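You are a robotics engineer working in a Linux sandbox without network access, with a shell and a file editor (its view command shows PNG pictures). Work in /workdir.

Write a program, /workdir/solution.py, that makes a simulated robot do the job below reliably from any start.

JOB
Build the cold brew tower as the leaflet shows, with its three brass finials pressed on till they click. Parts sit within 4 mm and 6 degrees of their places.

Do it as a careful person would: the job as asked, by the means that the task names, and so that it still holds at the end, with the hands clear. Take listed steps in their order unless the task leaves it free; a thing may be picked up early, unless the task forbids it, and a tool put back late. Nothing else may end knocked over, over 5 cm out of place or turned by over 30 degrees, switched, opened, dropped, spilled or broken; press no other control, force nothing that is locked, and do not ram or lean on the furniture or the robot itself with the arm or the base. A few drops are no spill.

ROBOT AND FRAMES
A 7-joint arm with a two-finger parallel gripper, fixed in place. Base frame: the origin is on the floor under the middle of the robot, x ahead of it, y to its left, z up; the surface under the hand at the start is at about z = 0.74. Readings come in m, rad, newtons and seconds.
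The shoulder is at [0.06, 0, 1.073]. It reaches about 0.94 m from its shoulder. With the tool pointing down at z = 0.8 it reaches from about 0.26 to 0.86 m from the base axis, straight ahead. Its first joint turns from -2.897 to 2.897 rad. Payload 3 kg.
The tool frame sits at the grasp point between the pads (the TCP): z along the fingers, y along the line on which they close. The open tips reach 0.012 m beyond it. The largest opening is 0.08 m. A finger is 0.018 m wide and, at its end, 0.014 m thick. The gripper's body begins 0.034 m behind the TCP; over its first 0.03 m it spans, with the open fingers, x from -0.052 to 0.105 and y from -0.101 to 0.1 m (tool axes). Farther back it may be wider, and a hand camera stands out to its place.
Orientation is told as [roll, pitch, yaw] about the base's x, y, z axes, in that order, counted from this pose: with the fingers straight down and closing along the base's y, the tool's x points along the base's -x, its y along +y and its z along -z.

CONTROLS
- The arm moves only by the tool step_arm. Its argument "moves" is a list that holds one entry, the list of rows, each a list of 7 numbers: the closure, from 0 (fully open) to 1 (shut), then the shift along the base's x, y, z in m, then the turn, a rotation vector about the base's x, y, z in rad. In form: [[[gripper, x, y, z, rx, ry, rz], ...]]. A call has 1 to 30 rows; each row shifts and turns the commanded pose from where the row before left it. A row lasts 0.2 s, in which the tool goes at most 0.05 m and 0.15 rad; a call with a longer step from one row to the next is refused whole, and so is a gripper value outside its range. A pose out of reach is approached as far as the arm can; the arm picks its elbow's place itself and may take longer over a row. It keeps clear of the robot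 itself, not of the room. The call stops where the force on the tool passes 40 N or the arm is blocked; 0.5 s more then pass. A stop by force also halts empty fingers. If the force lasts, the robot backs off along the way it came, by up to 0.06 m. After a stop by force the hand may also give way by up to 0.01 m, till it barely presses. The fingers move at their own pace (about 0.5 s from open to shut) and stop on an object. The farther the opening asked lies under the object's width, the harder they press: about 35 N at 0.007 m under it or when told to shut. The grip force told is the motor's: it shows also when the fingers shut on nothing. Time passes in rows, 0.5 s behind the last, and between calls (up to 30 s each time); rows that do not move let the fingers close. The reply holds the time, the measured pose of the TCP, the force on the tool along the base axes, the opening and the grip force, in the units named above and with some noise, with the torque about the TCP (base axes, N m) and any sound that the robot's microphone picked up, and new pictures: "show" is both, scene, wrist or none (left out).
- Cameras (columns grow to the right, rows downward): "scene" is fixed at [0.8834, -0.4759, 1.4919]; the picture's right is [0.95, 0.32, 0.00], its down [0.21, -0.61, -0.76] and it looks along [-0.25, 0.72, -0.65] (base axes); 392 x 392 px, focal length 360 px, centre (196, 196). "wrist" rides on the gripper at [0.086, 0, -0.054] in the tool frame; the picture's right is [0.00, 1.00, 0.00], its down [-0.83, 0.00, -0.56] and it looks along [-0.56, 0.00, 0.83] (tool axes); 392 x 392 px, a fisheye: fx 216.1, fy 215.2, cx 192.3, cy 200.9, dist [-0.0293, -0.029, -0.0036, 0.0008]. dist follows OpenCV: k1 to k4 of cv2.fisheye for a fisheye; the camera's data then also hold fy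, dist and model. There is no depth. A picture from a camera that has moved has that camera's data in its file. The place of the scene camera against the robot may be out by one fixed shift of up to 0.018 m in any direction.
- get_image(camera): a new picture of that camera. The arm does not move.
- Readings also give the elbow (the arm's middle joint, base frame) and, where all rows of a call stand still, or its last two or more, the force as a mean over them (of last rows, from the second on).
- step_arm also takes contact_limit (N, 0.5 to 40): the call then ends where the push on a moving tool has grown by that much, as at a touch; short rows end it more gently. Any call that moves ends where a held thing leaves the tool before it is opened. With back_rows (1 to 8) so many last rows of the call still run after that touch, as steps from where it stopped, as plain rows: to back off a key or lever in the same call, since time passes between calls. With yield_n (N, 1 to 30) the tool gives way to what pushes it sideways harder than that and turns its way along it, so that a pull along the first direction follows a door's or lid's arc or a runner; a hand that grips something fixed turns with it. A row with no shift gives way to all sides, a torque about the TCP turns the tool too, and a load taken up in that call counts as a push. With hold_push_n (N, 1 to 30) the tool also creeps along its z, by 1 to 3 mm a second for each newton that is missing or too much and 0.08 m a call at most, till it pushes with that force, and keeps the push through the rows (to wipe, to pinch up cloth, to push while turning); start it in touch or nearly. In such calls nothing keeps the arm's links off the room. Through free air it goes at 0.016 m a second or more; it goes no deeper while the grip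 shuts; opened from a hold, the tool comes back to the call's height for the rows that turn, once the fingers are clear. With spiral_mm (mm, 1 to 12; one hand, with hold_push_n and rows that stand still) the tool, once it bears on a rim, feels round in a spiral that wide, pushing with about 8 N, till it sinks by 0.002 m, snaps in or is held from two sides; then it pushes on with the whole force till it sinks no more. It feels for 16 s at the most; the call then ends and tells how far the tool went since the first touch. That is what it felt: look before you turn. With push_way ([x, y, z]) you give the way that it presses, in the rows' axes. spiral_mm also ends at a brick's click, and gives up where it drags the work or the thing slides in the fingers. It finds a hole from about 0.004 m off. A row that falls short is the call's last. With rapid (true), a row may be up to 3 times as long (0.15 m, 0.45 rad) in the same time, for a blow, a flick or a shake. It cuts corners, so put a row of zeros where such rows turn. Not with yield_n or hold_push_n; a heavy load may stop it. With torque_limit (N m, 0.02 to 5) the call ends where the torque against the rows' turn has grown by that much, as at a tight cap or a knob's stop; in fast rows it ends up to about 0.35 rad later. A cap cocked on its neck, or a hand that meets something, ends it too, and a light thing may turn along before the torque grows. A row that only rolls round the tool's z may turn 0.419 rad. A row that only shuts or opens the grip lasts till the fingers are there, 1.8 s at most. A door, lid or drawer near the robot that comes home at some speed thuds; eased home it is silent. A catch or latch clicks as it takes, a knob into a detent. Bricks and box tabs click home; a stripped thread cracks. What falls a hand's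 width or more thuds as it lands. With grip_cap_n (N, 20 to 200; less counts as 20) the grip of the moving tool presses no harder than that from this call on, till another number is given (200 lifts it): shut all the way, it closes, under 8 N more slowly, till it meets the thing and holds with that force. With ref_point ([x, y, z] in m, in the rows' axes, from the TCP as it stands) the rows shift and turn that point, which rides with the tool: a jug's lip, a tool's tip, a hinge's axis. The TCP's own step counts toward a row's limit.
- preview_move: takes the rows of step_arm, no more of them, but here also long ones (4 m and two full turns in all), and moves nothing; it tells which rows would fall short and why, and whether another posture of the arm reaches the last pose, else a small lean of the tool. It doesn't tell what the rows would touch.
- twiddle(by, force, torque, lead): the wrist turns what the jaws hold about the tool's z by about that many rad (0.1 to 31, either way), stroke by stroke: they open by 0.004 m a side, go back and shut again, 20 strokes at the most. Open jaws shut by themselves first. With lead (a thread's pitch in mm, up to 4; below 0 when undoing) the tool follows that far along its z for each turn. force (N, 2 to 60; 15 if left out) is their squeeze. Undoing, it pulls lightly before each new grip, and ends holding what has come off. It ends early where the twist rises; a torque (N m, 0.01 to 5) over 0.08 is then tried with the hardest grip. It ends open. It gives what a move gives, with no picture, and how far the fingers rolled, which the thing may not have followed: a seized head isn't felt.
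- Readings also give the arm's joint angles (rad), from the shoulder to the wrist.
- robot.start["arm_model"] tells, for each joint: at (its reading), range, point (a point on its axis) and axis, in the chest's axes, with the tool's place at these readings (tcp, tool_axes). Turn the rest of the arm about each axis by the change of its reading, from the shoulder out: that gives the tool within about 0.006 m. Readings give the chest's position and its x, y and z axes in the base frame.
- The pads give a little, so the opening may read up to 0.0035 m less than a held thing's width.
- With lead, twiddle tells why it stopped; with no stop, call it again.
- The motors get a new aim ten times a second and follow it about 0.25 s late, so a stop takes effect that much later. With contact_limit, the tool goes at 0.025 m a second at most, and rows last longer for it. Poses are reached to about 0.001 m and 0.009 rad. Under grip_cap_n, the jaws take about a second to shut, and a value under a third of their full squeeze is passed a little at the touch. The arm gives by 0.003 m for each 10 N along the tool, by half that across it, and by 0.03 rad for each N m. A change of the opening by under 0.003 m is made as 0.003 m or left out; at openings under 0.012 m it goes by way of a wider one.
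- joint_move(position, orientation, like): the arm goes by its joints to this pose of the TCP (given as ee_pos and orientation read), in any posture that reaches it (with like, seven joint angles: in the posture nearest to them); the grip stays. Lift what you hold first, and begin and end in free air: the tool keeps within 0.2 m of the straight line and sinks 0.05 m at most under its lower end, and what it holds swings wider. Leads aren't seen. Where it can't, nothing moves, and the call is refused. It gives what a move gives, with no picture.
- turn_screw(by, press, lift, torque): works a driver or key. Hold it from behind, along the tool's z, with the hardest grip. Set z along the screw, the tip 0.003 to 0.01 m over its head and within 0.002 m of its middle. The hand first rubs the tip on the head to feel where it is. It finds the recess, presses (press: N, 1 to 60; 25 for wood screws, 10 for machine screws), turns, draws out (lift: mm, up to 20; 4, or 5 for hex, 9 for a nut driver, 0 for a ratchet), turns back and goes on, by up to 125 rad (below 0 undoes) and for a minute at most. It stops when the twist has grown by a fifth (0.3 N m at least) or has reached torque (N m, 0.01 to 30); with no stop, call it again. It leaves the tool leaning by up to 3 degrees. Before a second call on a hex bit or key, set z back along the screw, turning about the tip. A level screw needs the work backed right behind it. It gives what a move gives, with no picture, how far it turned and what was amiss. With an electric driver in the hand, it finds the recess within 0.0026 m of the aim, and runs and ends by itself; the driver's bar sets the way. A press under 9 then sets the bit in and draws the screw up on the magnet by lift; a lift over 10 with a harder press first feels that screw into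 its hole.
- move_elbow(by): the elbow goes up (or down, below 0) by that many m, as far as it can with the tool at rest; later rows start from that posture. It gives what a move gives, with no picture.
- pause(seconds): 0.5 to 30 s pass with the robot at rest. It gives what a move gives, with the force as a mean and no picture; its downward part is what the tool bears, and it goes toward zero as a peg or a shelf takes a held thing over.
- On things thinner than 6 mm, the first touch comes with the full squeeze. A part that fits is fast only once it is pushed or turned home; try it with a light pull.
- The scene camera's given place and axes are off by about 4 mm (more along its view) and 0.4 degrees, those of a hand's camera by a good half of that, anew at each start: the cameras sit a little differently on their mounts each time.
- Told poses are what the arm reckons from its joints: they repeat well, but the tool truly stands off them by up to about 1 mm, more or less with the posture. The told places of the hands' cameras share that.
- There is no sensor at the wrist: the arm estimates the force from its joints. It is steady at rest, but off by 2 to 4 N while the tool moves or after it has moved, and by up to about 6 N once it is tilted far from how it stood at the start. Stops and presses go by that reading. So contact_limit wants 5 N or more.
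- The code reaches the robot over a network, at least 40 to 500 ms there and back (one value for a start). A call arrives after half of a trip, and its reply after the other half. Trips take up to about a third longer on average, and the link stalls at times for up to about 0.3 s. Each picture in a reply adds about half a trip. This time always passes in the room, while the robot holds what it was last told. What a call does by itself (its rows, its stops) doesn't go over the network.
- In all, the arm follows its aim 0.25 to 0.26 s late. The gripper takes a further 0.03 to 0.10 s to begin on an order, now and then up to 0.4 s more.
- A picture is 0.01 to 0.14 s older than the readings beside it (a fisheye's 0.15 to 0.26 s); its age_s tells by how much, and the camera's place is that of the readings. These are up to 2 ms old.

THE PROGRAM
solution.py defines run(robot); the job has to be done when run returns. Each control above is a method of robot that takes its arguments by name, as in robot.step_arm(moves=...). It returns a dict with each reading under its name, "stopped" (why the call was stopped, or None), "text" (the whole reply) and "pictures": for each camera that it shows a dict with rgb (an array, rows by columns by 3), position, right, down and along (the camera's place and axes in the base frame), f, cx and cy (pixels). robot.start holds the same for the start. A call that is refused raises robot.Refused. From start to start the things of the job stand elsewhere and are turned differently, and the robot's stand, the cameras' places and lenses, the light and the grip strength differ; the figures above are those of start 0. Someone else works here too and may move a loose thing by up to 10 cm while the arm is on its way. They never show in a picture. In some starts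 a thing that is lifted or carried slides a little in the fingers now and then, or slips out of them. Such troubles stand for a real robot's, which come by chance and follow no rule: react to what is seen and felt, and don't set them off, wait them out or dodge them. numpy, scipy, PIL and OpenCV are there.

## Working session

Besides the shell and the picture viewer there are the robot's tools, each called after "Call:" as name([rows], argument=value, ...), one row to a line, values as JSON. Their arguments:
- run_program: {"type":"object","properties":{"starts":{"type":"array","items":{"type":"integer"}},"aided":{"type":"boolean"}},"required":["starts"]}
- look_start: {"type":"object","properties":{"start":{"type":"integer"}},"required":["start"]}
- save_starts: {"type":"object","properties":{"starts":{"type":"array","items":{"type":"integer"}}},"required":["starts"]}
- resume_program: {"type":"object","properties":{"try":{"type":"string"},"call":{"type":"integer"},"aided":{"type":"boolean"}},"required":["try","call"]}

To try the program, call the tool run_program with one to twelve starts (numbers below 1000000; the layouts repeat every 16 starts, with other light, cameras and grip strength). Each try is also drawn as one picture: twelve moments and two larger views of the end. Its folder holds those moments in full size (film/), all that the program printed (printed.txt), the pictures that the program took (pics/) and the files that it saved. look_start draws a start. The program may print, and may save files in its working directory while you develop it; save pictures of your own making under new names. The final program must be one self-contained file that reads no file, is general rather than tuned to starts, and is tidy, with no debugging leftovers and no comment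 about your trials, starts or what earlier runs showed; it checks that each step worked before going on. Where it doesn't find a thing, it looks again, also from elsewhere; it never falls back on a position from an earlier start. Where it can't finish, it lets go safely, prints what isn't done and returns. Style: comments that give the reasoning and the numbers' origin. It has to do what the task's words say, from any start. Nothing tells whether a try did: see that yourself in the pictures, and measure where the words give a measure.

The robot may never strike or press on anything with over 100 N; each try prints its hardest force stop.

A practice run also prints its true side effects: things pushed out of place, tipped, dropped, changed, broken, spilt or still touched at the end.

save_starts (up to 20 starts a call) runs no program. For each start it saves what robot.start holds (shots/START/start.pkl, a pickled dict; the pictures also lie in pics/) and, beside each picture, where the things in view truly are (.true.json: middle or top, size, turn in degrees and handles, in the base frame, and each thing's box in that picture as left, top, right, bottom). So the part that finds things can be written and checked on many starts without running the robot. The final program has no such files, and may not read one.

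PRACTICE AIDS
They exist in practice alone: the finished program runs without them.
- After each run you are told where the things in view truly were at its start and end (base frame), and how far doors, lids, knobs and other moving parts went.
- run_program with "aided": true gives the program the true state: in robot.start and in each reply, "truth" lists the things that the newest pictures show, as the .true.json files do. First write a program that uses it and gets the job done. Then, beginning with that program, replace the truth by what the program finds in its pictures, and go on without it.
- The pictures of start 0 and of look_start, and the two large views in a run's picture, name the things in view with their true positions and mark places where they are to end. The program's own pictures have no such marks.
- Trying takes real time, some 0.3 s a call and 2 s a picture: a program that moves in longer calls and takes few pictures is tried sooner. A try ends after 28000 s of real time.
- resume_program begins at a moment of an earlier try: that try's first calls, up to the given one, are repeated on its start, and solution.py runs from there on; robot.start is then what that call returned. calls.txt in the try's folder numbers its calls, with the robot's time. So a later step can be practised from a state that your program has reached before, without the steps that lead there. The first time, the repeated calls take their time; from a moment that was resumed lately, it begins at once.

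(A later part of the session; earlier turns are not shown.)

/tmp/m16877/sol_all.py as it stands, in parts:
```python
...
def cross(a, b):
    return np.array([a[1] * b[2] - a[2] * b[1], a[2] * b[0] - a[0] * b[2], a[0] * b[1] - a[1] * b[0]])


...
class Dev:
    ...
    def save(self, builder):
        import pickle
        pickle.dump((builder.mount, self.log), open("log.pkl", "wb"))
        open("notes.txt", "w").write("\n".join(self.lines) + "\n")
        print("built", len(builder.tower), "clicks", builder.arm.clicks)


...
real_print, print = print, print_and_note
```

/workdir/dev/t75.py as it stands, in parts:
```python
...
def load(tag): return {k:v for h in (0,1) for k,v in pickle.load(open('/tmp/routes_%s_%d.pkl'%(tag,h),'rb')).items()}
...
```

Call:
run_program(starts=[171], aided=true)

```text
start 171: the program ran to its end; ended at 1590 s after 676 calls; force stops 0; side effects: none; picture: runs/054_start171/film.png
truly, at the start (base frame, m): round tower base middle [0.574, 0.276, 0.753], turned -49.0 degrees; long walnut post middle [0.453, 0.641, 0.829], turned -52.0 degrees; short beech post middle [0.429, 0.59, 0.825], turned -52.0 degrees; long walnut post middle [0.484, 0.601, 0.829], turned -52.0 degrees; short beech post middle [0.46, 0.551, 0.825], turned -52.0 degrees; long walnut post middle [0.515, 0.562, 0.829], turned -52.0 degrees; short beech post middle [0.491, 0.511, 0.825], turned -52.0 degrees; three-armed shelf middle [0.629, 0.68, 0.746], turned -10.0 degrees; three-armed shelf middle [0.315, 0.435, 0.746], turned 129.0 degrees; cork coaster middle [0.721, -0.061, 0.748], turned -39.0 degrees; straight glass carafe middle [0.944, -0.031, 0.776], turned 25.0 degrees; white drip lid middle [0.775, -0.155, 0.748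], turned -121.0 degrees; short grounds glass middle [0.848, 0.105, 0.768], turned -135.0 degrees; stemmed steel filter middle [0.782, 0.039, 0.78], turned -86.0 degrees; red shower lid middle [0.864, -0.127, 0.748], turned 165.0 degrees; tall water glass middle [0.767, 0.192, 0.777], turned 106.0 degrees
truly, at the end (base frame, m): round tower base middle [0.574, 0.276, 0.753], turned -49.0 degrees; long walnut post middle [0.509, 0.298, 0.831], turned 157.0 degrees; short beech post middle [0.626, 0.319, 0.959], turned -80.0 degrees; long walnut post middle [0.587, 0.209, 0.831], turned -115.0 degrees; short beech post middle [0.587, 0.209, 0.959], turned -124.0 degrees; long walnut post middle [0.626, 0.32, 0.831], turned 41.0 degrees; short beech post middle [0.509, 0.299, 0.959], turned 2.0 degrees; three-armed shelf middle [0.558, 0.281, 1.004], turned 71.0 degrees; three-armed shelf middle [0.558, 0.281, 0.892], turned 71.0 degrees; cork coaster middle [0.575, 0.276, 0.77], turned 9.0 degrees; straight glass carafe middle [0.574, 0.275, 0.81], turned 165.0 degrees; short grounds glass middle [0.574, 0.276, 0.906], turned -115.0 degrees; stemmed steel filter middle [0.574, 0.276, 0.923], turned -60.0 degrees; red shower lid middle [0.574, 0.276, 0.936], turned -158.0 degrees; tall water glass middle [0.574, 0.276, 1.027], turned 159.0 degrees; brass valve needle middle [0.574, 0.276, 1.047], turned -71.0 degrees
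walnut post 2: the walnut post slipped out of the fingers
  334 SLID walnut post hand [-1.087  0.679  1.334] [22, 22, 43, 46, 42]
  384 SLID walnut post hand [-4.912  0.437  4.624] [55, 55, 53, 77, 74]
walnut post 3: the walnut post slipped out of the fingers
  505 SLID walnut post hand [-0.873  1.199  0.019] [32, 32, 48, 61, 29]
  519   !! pushed [-0.219  0.766 14.695] [-3.9, -3.3, 9.3]
  520   !! peck walnut post 3 14.6954
  530   !! pushed [-0.066 -0.019 14.597] [-3.0, -3.4, 9.1]
  531   !! peck walnut post 3 14.5965
  542   !! pushed [-1.614  2.724 14.584] [-2.7, -5.3, 10.9]
beech post 3: the beech post slipped out of the fingers
beech post 3: no room for a grip on the shelf
The tower is built.
built 21 clicks 3
```

```bash
cd /workdir; cp dev/solution_v10_final.py solution.py; awk '/=== walnut post 1/,/=== cork|=== coaster/' runs/054_start171/notes.txt | cut -c1-190 | head -170
```

```text
  108 === walnut post 1 (call 30)
  108 === park carafe [0.374 0.315 0.776] 0.0
  108 plan carafe r 0.88 twist 0.00 pitch -0.73 lower 0.00
  117   locate carafe        sup 0.52 d [-1.4  1.3 -0.1] [0. 0. 0.]
  119   locate carafe        sup 0.53 d [ 0.4 -0.3 -0.1] [0. 0. 0.]
  123 gripped carafe 0.0495 31.7 servo 0.4
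  123   ref    carafe        sup 0.53 d [-0.5 -0.2  0.4] [-0.  2. -0.]
  135 elbow 0.2099 0.0588 [-0.38  -0.451  0.464 -0.016 -0.266 -0.125  0.137] [0.066 0.221 0.132] None
  141 elbow 0.0267 0.0043 [-0.109 -0.025  0.112 -0.009 -0.013 -0.014  0.012] [-0.309  0.521 -0.168] None
  147   hand   carafe        sup 0.00 d [-0.   1.3 -0. ] [0. 0. 0.] pts [74, 74, 69, 68]
  149 miss [-0.084  0.158  2.403]
  151 down stopped in row 5:  [ 0.187 -0.813 -0.202] [-1.6, 3.1, 0.4]
  152   hand   carafe        sup 0.00 d [-0.  -0.3  0. ] [0. 0. 0.] pts [76, 75, 73, 70]
  157   placed carafe        sup 0.62 d [0.2 0.  0.2] [-0.  0.  0.]
  157   free   carafe        sup 0.62 d [ 0.1 -0.   0.2] [-1.  1. -0.]
  157 === park blue lid [0.314 0.695 0.748] 0.0
  157 plan blue lid r 0.79 twist 0.00 pitch 0.00 lower 0.00
  170 elbow 0.0378 0.0012 [-0.003 -0.055  0.007  0.017 -0.009  0.003  0.   ] [-0.051  0.103  0.363] None
  173   locate blue lid      sup 0.67 d [-0.6 -0.1 -0.6] [0. 0. 0.]
  175   locate blue lid      sup 0.67 d [-0.2  0.  -0.4] [0. 0. 0.]
  178 gripped blue lid 0.0571 32.1 servo 0.1
  178   ref    blue lid      sup 0.69 d [-0.3  0.3 -0.1] [ 0. -1.  0.]
  189 elbow 0.0285 0.0045 [-0.038 -0.012  0.038  0.005 -0.024 -0.006  0.014] [0.191 0.195 0.2  ] None
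  199   hand   blue lid      sup 0.00 d [0.  0.9 0. ] [0. 0. 0.] pts [53, 53, 50, 45]
  201 miss [-0.138  0.051  2.3  ]
  203 down stopped in row 6:  [ 0.275  0.388 -0.1  ] [-1.0, 1.8, -1.4]
  204   hand   blue lid      sup 0.00 d [-0.  -0.2  0. ] [0. 0. 0.] pts [48, 48, 45, 43]
  208   placed blue lid      sup 0.67 d [ 0.3  0.3 -0.5] [ 0. -0.  0.]
  208   free   blue lid      sup 0.71 d [ 0.8  0.2 -1. ] [ 1. -9.  0.]
  208 plan walnut post r 0.74 twist 0.52 pitch 0.00 lower 0.00
  219   locate walnut post   sup 0.65 d [-1.4 -0.7 -0.2] [0. 0. 0.]
  219   locate shelf         sup 0.77 d [ 0.5  1.3 -0.3] [0. 0. 3.]
  219   locate blue lid      sup 0.74 d [ 0.3 -0.4 -0.2] [0. 0. 0.]
  221   locate walnut post   sup 0.63 d [-0.1 -0.2 -0.2] [0. 0. 0.]
  221   locate shelf         sup 0.77 d [ 0.5  1.5 -0.3] [0. 0. 4.]
  221   locate blue lid      sup 0.76 d [ 0.5 -0.9 -0.1] [0. 0. 0.]
  227 gripped walnut post 0.0181 31.9 servo 0.8
  227   ref    walnut post   sup 0.46 d [-0.2  0.8  0. ] [ 0.  1. -0.]
  244   hand   walnut post   sup 0.00 d [-0.   0.1 -0. ] [0. 0. 0.] pts [9, 9, 6, 2]
  244   hover  base          sup 0.75 d [ 0.  -0.4 -0.1] [ 0. -0.  0.]
  251 miss [ 0.055 -0.06  18.4  ] servo 0.6 0.5 0.4 0.4 0.1
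  255 down stopped in row 15: [0.658 0.583 0.1  ] [-2.7, -2.0, 1.4]
  256   hand   walnut post   sup 0.00 d [-0.   0.2  0. ] [0. 0. 0.] pts [13, 13, 10, -5]
  261   placed walnut post   sup 0.51 d [-0.4 -0.4 -0.2] [ 0. -0.  0.]
  261   free   walnut post   sup 0.50 d [ 0.1 -0.2 -1.1] [2. 2. 0.]
  261 === walnut post 2 (call 95)
  261 plan walnut post r 0.72 twist 0.17 pitch 0.00 lower 0.00
  268   locate walnut post   sup 0.61 d [-1.2 -0.4 -0.1] [0. 0. 0.]
  268   locate shelf         sup 0.75 d [ 0.4  1.2 -0.2] [0. 0. 6.]
  270   locate walnut post   sup 0.63 d [-0.1 -0.2 -0.3] [0. 0. 0.]
  270   locate shelf         sup 0.75 d [ 0.   1.  -0.1] [0. 0. 5.]
  276 gripped walnut post 0.0184 31.8 servo 0.1
  276   ref    walnut post   sup 0.51 d [ 0.2  0.7 -0.1] [ 0. -1. -0.]
  283   !! stopped in row 7: the held thing left the tool; the commanded pose is now the measured one {'heard': 'thud'} [ 0.79  0.16  0.06  2.09 -0.01  0.88  0.01]
PRINT walnut post 2: the walnut post slipped out of the fingers
  288   rated 78/0.70(0.447 0.343 0.749 y-1.44 l1.57) 71/0.67(0.447 0.344 0.750 y-1.44 l1.56) 70/0.66(0.445 0.353 0.749 y1.70 l1.57) 63/0.63(0.445 0.353 0.750 y1.71 l1.55)
  288 again walnut post [0.447 0.343 0.749] lean 1.57 sup 0.70
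  299   rated 138/0.67(0.447 0.343 0.750 y-1.44 l1.57) 137/0.67(0.447 0.343 0.750 y-1.44 l1.57) 132/0.66(0.447 0.343 0.750 y-1.44 l1.56) 121/0.63(0.447 0.343 0.750 y-1.44 l1.57)
  299 again close walnut post [0.447 0.343 0.75 ] lean 1.57 yaw -1.44 sup 0.67 T post [0.447, 0.344, 0.75] 90
  299   locate walnut post   sup 0.48 d [-0.3 -0.2  0.1] [-0.  0.  4.]
  299   locate walnut post   sup 0.68 d [-0.1 -0.  -0.1] [-0. -0.  0.]
  299 === park walnut post [0.174 0.575 0.749] 1.5708
  299 plan walnut post r 0.57 twist 0.94 pitch 2.09 lower 0.00
  310   locate walnut post   sup 0.73 d [-0.4  1.  -0.3] [ 0.  0. -1.]
  310   locate carafe        sup 0.55 d [-1.5  2.   0.5] [0. 0. 0.]
  312   locate walnut post   sup 0.69 d [-0.2  0.1 -0. ] [0. 0. 2.]
  312   locate carafe        sup 0.58 d [-2.   2.7  0.1] [0. 0. 0.]
  316 gripped walnut post 0.0178 32.1 servo 0.2
  316   ref    walnut post   sup 0.65 d [-0.2  0.6 -0.2] [-0. -1. -0.]
  324 elbow 0.0408 0.0038 [-0.027 -0.028  0.03   0.014 -0.01   0.009  0.008] [-0.378  0.533  0.229] None
  334   hand   walnut post   sup 0.00 d [ 0.3  0.7 -1.7] [  0. -51.   0.] pts [22, 22, 43, 46, 42]
  334 SLID walnut post hand [-1.087  0.679  1.334] [22, 22, 43, 46, 42]
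  335 miss [ 0.89  -1.398  2.088]
  337 down stopped in row 7:  [ 0.546 -1.085 -4.395] [-2.0, -1.7, 2.5]
  338   hand   walnut post   sup 0.00 d [-0.  -0.3  0. ] [0. 0. 0.] pts [23, 41, 35, 35, 31]
  343   placed walnut post   sup 0.44 d [ 1.2 -1.   0. ] [-0. -0. -0.]
  343   free   walnut post   sup 0.47 d [ 0.8 -1.   1.4] [-29. -23.   0.]
  343 plan walnut post r 0.59 twist -1.48 pitch -0.73 lower 0.00
  360   locate walnut post   sup 0.39 d [ 3.  -1.  -0.4] [-0. -0.  6.]
  362   locate walnut post   sup 0.40 d [ 0.1  0.1 -0.4] [ 0. -0.  2.]
  366 gripped walnut post 0.0178 31.9 servo 0.3
  366   ref    walnut post   sup 0.57 d [ 0.4  0.3 -0.6] [-0. -2. -0.]
  384   hand   walnut post   sup 0.00 d [ 6.7  0.4 -0.1] [ -0. -53.  -0.] pts [55, 55, 53, 77, 74]
  384 SLID walnut post hand [-4.912  0.437  4.624] [55, 55, 53, 77, 74]
  384   hover  base          sup 0.87 d [-1.2  0.4 -0.3] [ 0.  0. -0.]
  388 miss [ 0.09   0.241 18.507] servo 0.7 0.3
  391 down stopped in row 14: [0.49  0.441 0.207] [0.0, 0.7, 0.0]
  392   hand   walnut post   sup 0.00 d [-0.  -0.1 -0. ] [0. 0. 0.] pts [53, 70, 54, 66, 62]
  398   placed walnut post   sup 0.60 d [-0.1 -0.2  0. ] [-0.  0.  0.]
  398   free   walnut post   sup 0.60 d [-0.2 -0.2 -0.2] [-1.  8.  0.]
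  398 === walnut post 3 (call 148)
  398 plan walnut post r 0.75 twist 0.00 pitch 0.00 lower 0.00
  404   locate walnut post   sup 0.70 d [-1.7 -1.  -0.2] [0. 0. 0.]
  404   locate shelf         sup 0.77 d [ 0.2  1.3 -0.4] [0. 0. 4.]
  404   locate blue lid      sup 0.78 d [-0.  -0.8 -0.2] [0. 0. 0.]
  406   locate walnut post   sup 0.69 d [-0.  -0.2 -0.2] [0. 0. 0.]
  406   locate shelf         sup 0.75 d [ 0.   1.1 -0.3] [0. 0. 6.]
  406   locate blue lid      sup 0.79 d [-0.2 -1.  -0.2] [0. 0. 0.]
  412 gripped walnut post 0.018 32.6 servo 0.7
  412   ref    walnut post   sup 0.45 d [0.5 0.4 0.2] [ 0. -0. -0.]
  421   !! stopped in row 13: the held thing left the tool; the commanded pose is now the measured one {'heard': 'thud'} [ 0.57  0.11  0.08  2.16 -0.01  0.87  0.02]
PRINT walnut post 3: the walnut post slipped out of the fingers
  426   rated 74/0.69(0.416 0.279 0.749 y-1.37 l1.57) 61/0.63(0.414 0.289 0.749 y1.77 l1.57) 22/0.43(0.417 0.312 0.821 y-0.00 l0.00) 20/0.43(0.419 0.280 0.753 y-1.31 l1.48)
  426 again walnut post [0.416 0.279 0.749] lean 1.57 sup 0.69
  437   rated 124/0.64(0.416 0.279 0.750 y-1.37 l1.57) 123/0.64(0.416 0.279 0.750 y-1.37 l1.57) 117/0.63(0.416 0.279 0.750 y-1.37 l1.56) 109/0.61(0.416 0.279 0.750 y-1.37 l1.57)
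  437 again close walnut post [0.416 0.279 0.75 ] lean 1.57 yaw -1.37 sup 0.64 T post [0.416, 0.279, 0.749] 90
  437   locate walnut post   sup 0.48 d [-0.8 -0.2  0.1] [-0. -0.  8.]
  437   locate walnut post   sup 0.64 d [0.1 0.  0. ] [ 0.  0. -1.]
  437 plan walnut post r 0.49 twist 1.16 pitch 1.05 lower 0.03
  452 elbow 0.1282 0.0086 [ 0.218 -0.278 -0.22  -0.087  0.001  0.022  0.015] [-0.374 -0.338  0.015] None
  456   locate walnut post   sup 0.52 d [ 0.3 -1.3 -0.4] [ 0.  0. -3.]
  456   locate shelf         sup 0.37 d [-1.8 -0.9 -0.3] [ 0.  0. -3.]
  456   locate finial        sup 0.53 d [ 0.3 -1.6 -0.1] [0. 0. 0.]
  456   locate carafe        sup 0.26 d [-8.7  6.2  0.6] [0. 0. 0.]
  464   rated 68/0.47(0.361 0.322 0.776 y-0.00 l0.00) 67/0.47(0.361 0.322 0.776 y-2.36 l0.00) 53/0.44(0.362 0.325 0.776 y-0.00 l0.00) 10/0.00(0.375 0.314 0.776 y-2.36 l0.00)
  464 again carafe [0.361 0.322 0.776] lean 0.00 sup 0.47
  473   rated 203/0.62(0.362 0.323 0.777 y-0.00 l0.00) 194/0.61(0.362 0.323 0.777 y-0.00 l0.00) 10/0.00(0.375 0.314 0.776 y-2.36 l0.00) -59/0.25(0.316 0.365 0.765 y-0.56 l1.57)
  473 again close carafe [0.362 0.323 0.777] lean 0.00 yaw -0.00 sup 0.62 T carafe [0.363, 0.324, 0.776] 0
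  473   locate carafe        sup 0.61 d [-0.2 -0.2  0.3] [0. 0. 0.]
  473   locate carafe        sup 0.63 d [-0.1  0.2 -0.7] [0. 0. 0.]
  473 plan walnut post r 0.49 twist 1.15 pitch 1.57 lower 0.03
  482   locate walnut post   sup 0.69 d [ 0.1  1.3 -0.3] [ 0.  0. -1.]
  482   locate shelf         sup 0.68 d [-1.5  0.4  0. ] [  0.   0. -12.]
  482   locate finial        sup 0.66 d [-0.   0.4 -0. ] [0. 0. 0.]
  482   locate carafe        sup 0.65 d [ 0.2  0.2 -0.2] [0. 0. 0.]
  486   locate walnut post   sup 0.50 d [-0.8 -0.2 -0.1] [-0.  0.  6.]
  486   locate finial        sup 0.70 d [ 0.3 -0.2 -0.1] [0. 0. 0.]
  491 gripped walnut post 0.0175 31.5 servo 1.1 0.4
  491   ref    walnut post   sup 0.51 d [-0.1  0.9  0.2] [-0.  0. -0.]
  500 elbow 0.0284 0.001 [ 0.    -0.011  0.002  0.009 -0.001  0.004 -0.006] [ 0.125  0.041 -0.394] None
  505   hand   walnut post   sup 0.00 d [-0.   1.2 -0.9] [-0. 15.  0.] pts [32, 32, 48, 61, 29]
  505 SLID walnut post hand [-0.873  1.199  0.019] [32, 32, 48, 61, 29]
  505   hover  base          sup 0.79 d [ 3.2  0.7 -0.4] [ 0. -0.  0.]
  515 miss [-0.955  0.228 19.189] servo 0.6 0.4 0.5 0.4 0.9 0.4
  517 down stopped in row 7:  [-0.441  0.834 14.789] [-3.2, -3.0, 3.7]
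  519   !! pushed [-0.219  0.766 14.695] [-3.9, -3.3, 9.3]
  520   hand   walnut post   sup 0.00 d [-0.  -0.3  0. ] [0. 0. 0.] pts [36, 67, 58, 61, 56]
  520   !! peck walnut post 3 14.6954
  524   hand   walnut post   sup 0.00 d [-0.  -0.1  0. ] [0. 0. 0.] pts [36, 71, 54, 63, 59]
  526 miss [-0.134  0.144 18.691] servo 0.2
  528 down stopped in row 7:  [-0.299  0.108 14.591] [-2.4, -3.2, 3.6]
  530   !! pushed [-0.066 -0.019 14.597] [-3.0, -3.4, 9.1]
  531   hand   walnut post   sup 0.00 d [ 0. -0. -0.] [0. 0. 0.] pts [37, 68, 55, 59, 56]
  531   !! peck walnut post 3 14.5965
  535   hand   walnut post   sup 0.00 d [-0.   0.2 -0. ] [0. 0. 0.] pts [38, 68, 56, 60, 56]
  538 miss [-0.1   -0.019 18.479] servo 0.6 0.1
  540 down stopped in row 6:  [-1.823  2.684 14.681] [-1.4, -4.7, 2.0]
  542   !! pushed [-1.614  2.724 14.584] [-2.7, -5.3, 10.9]
  543   hand   walnut post   sup 0.00 d [-0.  -0.2  0. ] [0. 0. 0.] pts [35, 67, 56, 59, 55]
  543   !! peck walnut post 3 14.5838
  547   hand   walnut post   sup 0.00 d [-0.  -0.1 -0. ] [0. 0. 0.] pts [35, 67, 53, 58, 56]
  552 miss [ 0.315  0.026 18.502] servo 0.4 0.4 0.3
  555 down stopped in row 14: [ 1.874 -1.61  -1.608] [-0.1, -3.8, 3.1]
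  556   hand   walnut post   sup 0.00 d [0.  0.3 0. ] [0. 0. 0.] pts [31, 64, 42, 53, 24]
  562   placed walnut post   sup 0.67 d [ 1.5 -0.7 -0.7] [ 0.  1. -0.]
  562   free   walnut post   sup 0.68 d [-0.1 -0.6 -1.4] [ 1. 11.  0.]
  562 === coaster (call 219)
```

```bash
cd /workdir; cat > dev/t90.py <<'E'
import json,glob,sys,numpy as np
np.set_printoptions(suppress=True,precision=4,linewidth=200)
run,a,b=sys.argv[1],int(sys.argv[2]),int(sys.argv[3])
for f in sorted(glob.glob(f'runs/{run}/pics/*_wrist.json')):
    n=int(f.split('/')[-1].split('_')[0])
    if not a<=n<=b: continue
    d=json.load(open(f))
    r,dn,al=[np.array(d[k]) for k in('right','down','along')]
    y=r; x=-0.83*dn-0.56*al; x/=np.linalg.norm(x); z=np.cross(x,y)
    tcp=np.array(d['position'])-0.086*x+0.054*z
    print(n,tcp,'z',z.round(3),'yaw %.2f'%np.arctan2(-x[1],-x[0]))
E
python3 dev/t90.py 053_start171 60 260; ls runs/053_start171/pics | head
```

```text
62 [0.3757 0.3128 0.8043] z [-0.472  0.475 -0.743] yaw 2.35
66 [0.3765 0.3121 0.8045] z [-0.476  0.465 -0.746] yaw 2.36
69 [0.3763 0.3124 0.8672] z [-0.469  0.466 -0.75 ] yaw 2.36
74 [0.7376 0.4062 0.78  ] z [ 0.005  0.006 -1.   ] yaw 0.54
75 [0.7338 0.404  0.78  ] z [ 0.005  0.006 -1.   ] yaw 0.54
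77 [0.7339 0.404  0.7588] z [ 0.005  0.006 -1.   ] yaw 0.54
88 [0.3136 0.6948 0.7709] z [-0.002  0.006 -1.   ] yaw 1.22
92 [0.3151 0.6947 0.7592] z [-0.002  0.006 -1.   ] yaw 1.22
95 [0.3146 0.6949 0.792 ] z [ 0.007  0.006 -1.   ] yaw 1.22
98 [0.4849 0.6019 0.9566] z [-0.001  0.008 -1.   ] yaw 1.47
99 [0.4838 0.6016 0.9566] z [-0.001  0.008 -1.   ] yaw 1.47
101 [0.4833 0.6012 0.8786] z [-0.002  0.009 -1.   ] yaw 1.48
111 [0.5851 0.2078 0.909 ] z [ 0.014 -0.001 -1.   ] yaw 0.37
117 [0.5852 0.208  0.8811] z [ 0.014 -0.002 -1.   ] yaw 0.37
121 [0.5851 0.2077 0.949 ] z [ 0.008  0.005 -1.   ] yaw 0.37
123 [0.5159 0.5622 0.9559] z [-0.006  0.    -1.   ] yaw 1.06
124 [0.5147 0.5619 0.9559] z [-0.006  0.    -1.   ] yaw 1.06
126 [0.5148 0.5621 0.878 ] z [-0.008  0.001 -1.   ] yaw 1.06
134 [0.626  0.3189 0.9084] z [ 0.004 -0.002 -1.   ] yaw 0.52
142 [0.6254 0.3197 0.8958] z [ 0.006 -0.    -1.   ] yaw 0.52
145 [0.6246 0.3187 0.9088] z [-0.004 -0.002 -1.   ] yaw 0.51
155 [0.6245 0.3199 0.8958] z [ 0.008 -0.003 -1.   ] yaw 0.51
158 [0.6232 0.3194 0.908 ] z [ 0.002 -0.004 -1.   ] yaw 0.51
165 [0.6265 0.3211 0.8802] z [ 0.001 -0.002 -1.   ] yaw 0.51
168 [0.6271 0.3206 0.9483] z [ 0.001 -0.002 -1.   ] yaw 0.51
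171 [0.4545 0.6406 0.9558] z [-0.002  0.002 -1.   ] yaw 1.02
172 [0.4533 0.6401 0.9556] z [-0.002  0.002 -1.   ] yaw 1.02
174 [0.453  0.6403 0.8779] z [-0.001  0.003 -1.   ] yaw 1.02
181 [0.5101 0.2973 0.9066] z [ 0.003  0.001 -1.   ] yaw 0.58
189 [0.5111 0.2982 0.8961] z [ 0.006  0.    -1.   ] yaw 0.58
192 [0.51   0.2977 0.908 ] z [-0.002  0.001 -1.   ] yaw 0.59
198 [0.5112 0.2972 0.896 ] z [ 0.001  0.003 -1.   ] yaw 0.59
201 [0.5106 0.2964 0.9075] z [ 0.006  0.001 -1.   ] yaw 0.58
210 [0.5131 0.2986 0.8957] z [ 0.008  0.005 -1.   ] yaw 0.58
213 [0.512  0.2981 0.9063] z [ 0.002 -0.005 -1.   ] yaw 0.59
223 [0.5089 0.2956 0.896 ] z [ 0.004  0.007 -1.   ] yaw 0.58
227 [0.5079 0.2951 0.9085] z [ 0.004 -0.002 -1.   ] yaw 0.59
233 [0.5152 0.3012 0.8957] z [ 0.007 -0.002 -1.   ] yaw 0.59
236 [0.5138 0.2998 0.9081] z [-0.005  0.006 -1.   ] yaw 0.59
247 [0.5065 0.2948 0.8959] z [ 0.006  0.001 -1.   ] yaw 0.59
250 [0.5053 0.2946 0.9078] z [-0.002  0.001 -1.   ] yaw 0.59
258 [0.5192 0.3023 0.8955] z [-0.     0.003 -1.   ] yaw 0.59
000_scene.json
000_scene.png
000_wrist.json
000_wrist.png
001_wrist.json
001_wrist.png
003_wrist.json
003_wrist.png
004_wrist.json
004_wrist.png
```

```bash
cd /workdir; python3 dev/t90.py 053_start171 640 990 | cut -c1-80 | awk '{printf "%s\n",$0}' | head -130
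```

```text
641 [0.5727 0.2745 0.9485] z [ 0.159  0.094 -0.983] yaw 0.49
644 [0.5727 0.2742 0.9169] z [ 0.159  0.094 -0.983] yaw 0.49
648 [0.5716 0.2736 0.9729] z [ 0.16   0.086 -0.983] yaw 0.49
650 [0.8529 0.0423 0.8439] z [ 0.002  0.    -1.   ] yaw 0.05
651 [0.7811 0.0383 0.8439] z [ 0.002 -0.    -1.   ] yaw 0.05
653 [0.7814 0.0382 0.8085] z [ 0.002 -0.    -1.   ] yaw 0.05
660 [0.5733 0.2751 1.0138] z [-0.001 -0.004 -1.   ] yaw 0.49
664 [0.5746 0.275  0.9806] z [-0.001 -0.004 -1.   ] yaw 0.49
669 [0.5743 0.2756 0.9517] z [-0.001 -0.004 -1.   ] yaw 0.50
672 [0.5743 0.2755 1.0005] z [ 0.001  0.002 -1.   ] yaw 0.50
674 [ 0.8721 -0.1289  0.7813] z [ 0.182 -0.026 -0.983] yaw -0.16
675 [ 0.8626 -0.1282  0.7818] z [ 0.182 -0.026 -0.983] yaw -0.16
678 [ 0.8629 -0.128   0.7615] z [ 0.183 -0.026 -0.983] yaw -0.16
685 [0.5738 0.2749 0.9959] z [ 0.166  0.088 -0.982] yaw 0.49
689 [0.5731 0.2745 0.9674] z [ 0.183  0.098 -0.978] yaw 0.49
696 [0.5734 0.2751 0.9497] z [ 0.184  0.098 -0.978] yaw 0.49
699 [0.5728 0.2752 0.9831] z [ 0.184  0.099 -0.978] yaw 0.49
701 [0.6331 0.454  0.886 ] z [ 0.006 -0.    -1.   ] yaw 0.66
702 [0.6332 0.454  0.8861] z [ 0.006 -0.    -1.   ] yaw 0.66
704 [0.6334 0.4541 0.834 ] z [ 0.005 -0.    -1.   ] yaw 0.67
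712 [0.5859 0.2076 1.0189] z [ 0.006  0.002 -1.   ] yaw 0.37
721 [0.5864 0.2078 0.9923] z [ 0.006  0.002 -1.   ] yaw 0.38
724 [0.5861 0.2072 1.0568] z [ 0.006  0.002 -1.   ] yaw 0.37
727 [0.2735 0.5946 0.8863] z [ 0.002  0.006 -1.   ] yaw 1.22
728 [0.2734 0.5946 0.8864] z [ 0.001  0.006 -1.   ] yaw 1.22
730 [0.2739 0.5944 0.8346] z [ 0.001  0.006 -1.   ] yaw 1.22
737 [0.626  0.3205 1.0188] z [ 0.006  0.006 -1.   ] yaw 0.52
747 [0.6262 0.3202 0.9927] z [ 0.006  0.006 -1.   ] yaw 0.52
750 [0.6255 0.32   1.0572] z [ 0.006 -0.002 -1.   ] yaw 0.52
752 [0.4922 0.5123 0.9319] z [ 0.009 -0.002 -1.   ] yaw 0.86
753 [0.4911 0.5112 0.9317] z [ 0.01  -0.001 -1.   ] yaw 0.86
755 [0.4906 0.5112 0.8586] z [ 0.01  -0.002 -1.   ] yaw 0.86
761 [0.5107 0.2976 1.0191] z [ 0.011 -0.003 -1.   ] yaw 0.58
765 [0.5102 0.2983 0.9954] z [ 0.011 -0.003 -1.   ] yaw 0.58
768 [0.5097 0.2975 1.0602] z [ 0.002  0.005 -1.   ] yaw 0.58
771 [0.5632 0.6373 0.7937] z [ 0.289  0.101 -0.952] yaw -2.79
772 [0.5735 0.6428 0.7792] z [ 0.289  0.101 -0.952] yaw -2.79
774 [0.5733 0.6425 0.7569] z [ 0.289  0.102 -0.952] yaw -2.79
781 [0.5733 0.6014 0.95  ] z [ 0.001  0.002 -1.   ] yaw 0.86
782 [0.5763 0.6037 0.8399] z [ 0.001  0.002 -1.   ] yaw 0.86
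783 [0.5763 0.6037 0.8399] z [ 0.001  0.002 -1.   ] yaw 0.86
785 [0.5453 0.5211 0.9006] z [ 0.458  0.491 -0.741] yaw 0.82
786 [0.5444 0.5199 0.9006] z [ 0.458  0.491 -0.741] yaw 0.82
788 [0.5442 0.5196 0.8371] z [ 0.459  0.491 -0.741] yaw 0.82
795 [0.3973 0.3945 0.9492] z [ 0.003  0.001 -1.   ] yaw 0.86
796 [0.379  0.3504 0.84  ] z [ 0.001  0.001 -1.   ] yaw 0.72
799 [0.4746 0.4324 0.8394] z [ 0.006  0.005 -1.   ] yaw 0.72
803 [0.5616 0.6367 0.7786] z [ 0.286  0.103 -0.953] yaw -2.79
805 [0.5716 0.6408 0.7788] z [ 0.286  0.103 -0.953] yaw -2.79
807 [0.572  0.6409 0.757 ] z [ 0.286  0.103 -0.953] yaw -2.79
814 [0.6146 0.3097 1.0489] z [-0.232 -0.201 -0.952] yaw 0.70
821 [0.6154 0.311  1.0149] z [-0.232 -0.2   -0.952] yaw 0.70
824 [0.6147 0.3103 1.0492] z [-0.232 -0.201 -0.952] yaw 0.70
826 [0.4431 0.2323 0.7877] z [ 0.005 -0.007 -1.   ] yaw 0.55
827 [0.4119 0.2148 0.7877] z [ 0.005 -0.007 -1.   ] yaw 0.55
829 [0.4119 0.2151 0.7534] z [ 0.005 -0.007 -1.   ] yaw 0.55
834 [0.5855 0.2071 1.0446] z [ 0.    -0.007 -1.   ] yaw 0.38
839 [0.5847 0.2066 1.0247] z [-0.    -0.001 -1.   ] yaw 0.38
842 [0.5854 0.2063 1.0717] z [-0.    -0.002 -1.   ] yaw 0.38
851 [0.69   0.0119 0.7894] z [ 0.007  0.    -1.   ] yaw 0.02
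852 [0.6035 0.0093 0.7894] z [ 0.007  0.    -1.   ] yaw 0.02
854 [0.6037 0.0095 0.7544] z [ 0.007  0.    -1.   ] yaw 0.02
861 [0.6257 0.319  1.0474] z [ 0.008  0.006 -1.   ] yaw 0.51
864 [0.6262 0.3196 1.0255] z [ 0.008  0.006 -1.   ] yaw 0.51
867 [0.6261 0.3195 1.0724] z [ 0.008  0.006 -1.   ] yaw 0.51
874 [0.6688 0.0723 0.7908] z [ 0.162 -0.067 -0.985] yaw -0.40
875 [0.668  0.0731 0.791 ] z [ 0.162 -0.067 -0.984] yaw -0.40
877 [0.6675 0.0732 0.7565] z [ 0.162 -0.067 -0.985] yaw -0.40
884 [0.51   0.2979 1.0487] z [ 0.145  0.091 -0.985] yaw 0.58
889 [0.5101 0.2968 1.0278] z [ 0.143  0.092 -0.985] yaw 0.59
892 [0.5095 0.2968 1.0746] z [ 0.143  0.092 -0.985] yaw 0.59
899 [0.7832 0.1538 0.8405] z [-0.286  0.126 -0.95 ] yaw -0.43
900 [0.7674 0.1895 0.8409] z [-0.286  0.126 -0.95 ] yaw -0.43
902 [0.7671 0.1896 0.791 ] z [-0.286  0.126 -0.95 ] yaw -0.43
907 [0.5738 0.2743 1.0733] z [-0.282 -0.156 -0.947] yaw 0.49
913 [0.5761 0.2757 1.0414] z [-0.275 -0.153 -0.949] yaw 0.49
916 [0.5756 0.2754 1.104 ] z [-0.283 -0.153 -0.947] yaw 0.49
918 [0.3721 0.4176 0.7854] z [ 0.487 -0.566 -0.666] yaw 2.30
919 [0.3811 0.4077 0.7853] z [ 0.486 -0.566 -0.666] yaw 2.30
921 [0.3811 0.4074 0.7555] z [ 0.486 -0.566 -0.666] yaw 2.29
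931 [0.4631 0.4686 0.9497] z [ 0.001 -0.    -1.   ] yaw 0.86
934 [0.4257 0.4789 0.8398] z [ 0.009 -0.004 -1.   ] yaw -0.54
936 [0.5114 0.4272 0.8395] z [ 0.009 -0.004 -1.   ] yaw -0.54
939 [0.4964 0.5184 0.801 ] z [ 0.006  0.001 -1.   ] yaw 1.07
940 [0.4542 0.4427 0.7859] z [ 0.006  0.001 -1.   ] yaw 1.07
942 [0.4545 0.4429 0.7566] z [ 0.006  0.001 -1.   ] yaw 1.07
947 [0.4045 0.3848 0.7601] z [ 0.22  -0.188 -0.957] yaw 2.44
949 [0.4051 0.3854 0.7535] z [ 0.22  -0.187 -0.957] yaw 2.44
951 [0.405  0.3855 0.7595] z [ 0.221 -0.187 -0.957] yaw 2.44
953 [0.4041 0.386  0.7537] z [ 0.221 -0.187 -0.957] yaw 2.44
955 [0.4041 0.3857 0.7595] z [ 0.22  -0.187 -0.957] yaw 2.44
957 [0.4026 0.3874 0.7537] z [ 0.221 -0.187 -0.957] yaw 2.44
960 [0.4028 0.3867 0.7958] z [ 0.222 -0.185 -0.957] yaw 2.45
962 [0.3507 0.4314 0.7848] z [ 0.566 -0.475 -0.674] yaw 2.44
963 [0.3608 0.4229 0.7846] z [ 0.566 -0.475 -0.674] yaw 2.44
965 [0.3607 0.4226 0.7547] z [ 0.566 -0.475 -0.674] yaw 2.44
973 [0.3909 0.3985 0.9498] z [ 0.002  0.004 -1.   ] yaw 0.88
974 [0.3661 0.3667 0.8399] z [ 0.002  0.004 -1.   ] yaw 0.88
976 [0.4466 0.464  0.8393] z [ 0.002  0.004 -1.   ] yaw 0.88
978 [0.3491 0.4309 0.7854] z [ 0.579 -0.465 -0.67 ] yaw 2.47
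979 [0.3596 0.4226 0.7855] z [ 0.579 -0.465 -0.67 ] yaw 2.46
981 [0.3599 0.4224 0.755 ] z [ 0.58  -0.465 -0.669] yaw 2.46
989 [0.4584 0.4671 0.949 ] z [ 0.003 -0.    -1.   ] yaw 0.86
990 [0.4264 0.4148 0.8741] z [ 0.     0.003 -1.   ] yaw 0.85
```

```bash
cd /workdir; python3 dev/t90.py 053_start171 990 1200 | cut -c1-80 | head -90; python3 - <<'E'
from PIL import Image, ImageDraw
import glob
ids=[785,786,788,795,796,799,918,919,921,931,934,936,939,940,942,947,949,960,963,965,973,974,979,981]
W=Image.new('RGB',(6*300,4*300))
for i,n in enumerate(ids):
    f=glob.glob(f'runs/053_start171/pics/{n:03d}_wrist.png')[0]
    im=Image.open(f).convert('RGB').resize((300,300),Image.LANCZOS)
    ImageDraw.Draw(im).text((4,4),str(n),fill=(255,0,0))
    W.paste(im,((i%6)*300,(i//6)*300))
W.save('/tmp/n171.png')
E
```

```text
1002 [0.4597 0.4447 0.9494] z [ 0.002 -0.002 -1.   ] yaw 0.84
1004 [0.4739 0.3784 1.0049] z [-0.002  0.004 -1.   ] yaw 1.68
1006 [0.4604 0.5036 0.8398] z [-0.002  0.004 -1.   ] yaw 1.68
1010 [0.4997 0.4233 0.7841] z [ 0.004 -0.    -1.   ] yaw 0.14
1011 [0.439  0.4148 0.7839] z [ 0.003 -0.    -1.   ] yaw 0.14
1013 [0.4392 0.4146 0.7538] z [ 0.004  0.    -1.   ] yaw 0.14
1019 [0.5841 0.2713 1.1606] z [-0.928  0.373 -0.001] yaw -0.33
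1022 [0.5836 0.2712 1.1045] z [-0.928  0.373 -0.001] yaw -0.08
1027 [0.5851 0.2725 1.0782] z [-0.928  0.373 -0.002] yaw -1.01
1030 [0.5852 0.2716 1.133 ] z [-0.928  0.373 -0.002] yaw -0.89
1033 [0.3312 0.7423 0.7796] z [ 0.001 -0.003 -1.   ] yaw 1.22
1034 [0.3134 0.6948 0.7797] z [ 0.001 -0.003 -1.   ] yaw 1.22
1036 [0.3136 0.6949 0.7595] z [ 0.002 -0.003 -1.   ] yaw 1.22
1043 [0.5746 0.2756 1.1308] z [-0.002 -0.001 -1.   ] yaw 0.49
1046 [0.5768 0.2747 1.0972] z [-0.002 -0.001 -1.   ] yaw 0.49
1049 [0.5744 0.2759 1.0789] z [-0.002 -0.002 -1.   ] yaw 0.49
1052 [0.574  0.2759 1.1124] z [-0.001 -0.002 -1.   ] yaw 0.49
1054 [0.4675 0.2186 1.1594] z [-0.001 -0.001 -1.   ] yaw 0.49
990 [0.4264 0.4148 0.8741] z [ 0.     0.003 -1.   ] yaw 0.85
992 [0.5105 0.5101 0.8751] z [ 0.001  0.003 -1.   ] yaw 0.85
993 [0.5277 0.4963 0.8146] z [ 0.002  0.004 -1.   ] yaw 0.61
994 [0.4573 0.4463 0.7854] z [ 0.001  0.003 -1.   ] yaw 0.61
996 [0.4562 0.4459 0.7538] z [ 0.002  0.004 -1.   ] yaw 0.61
```

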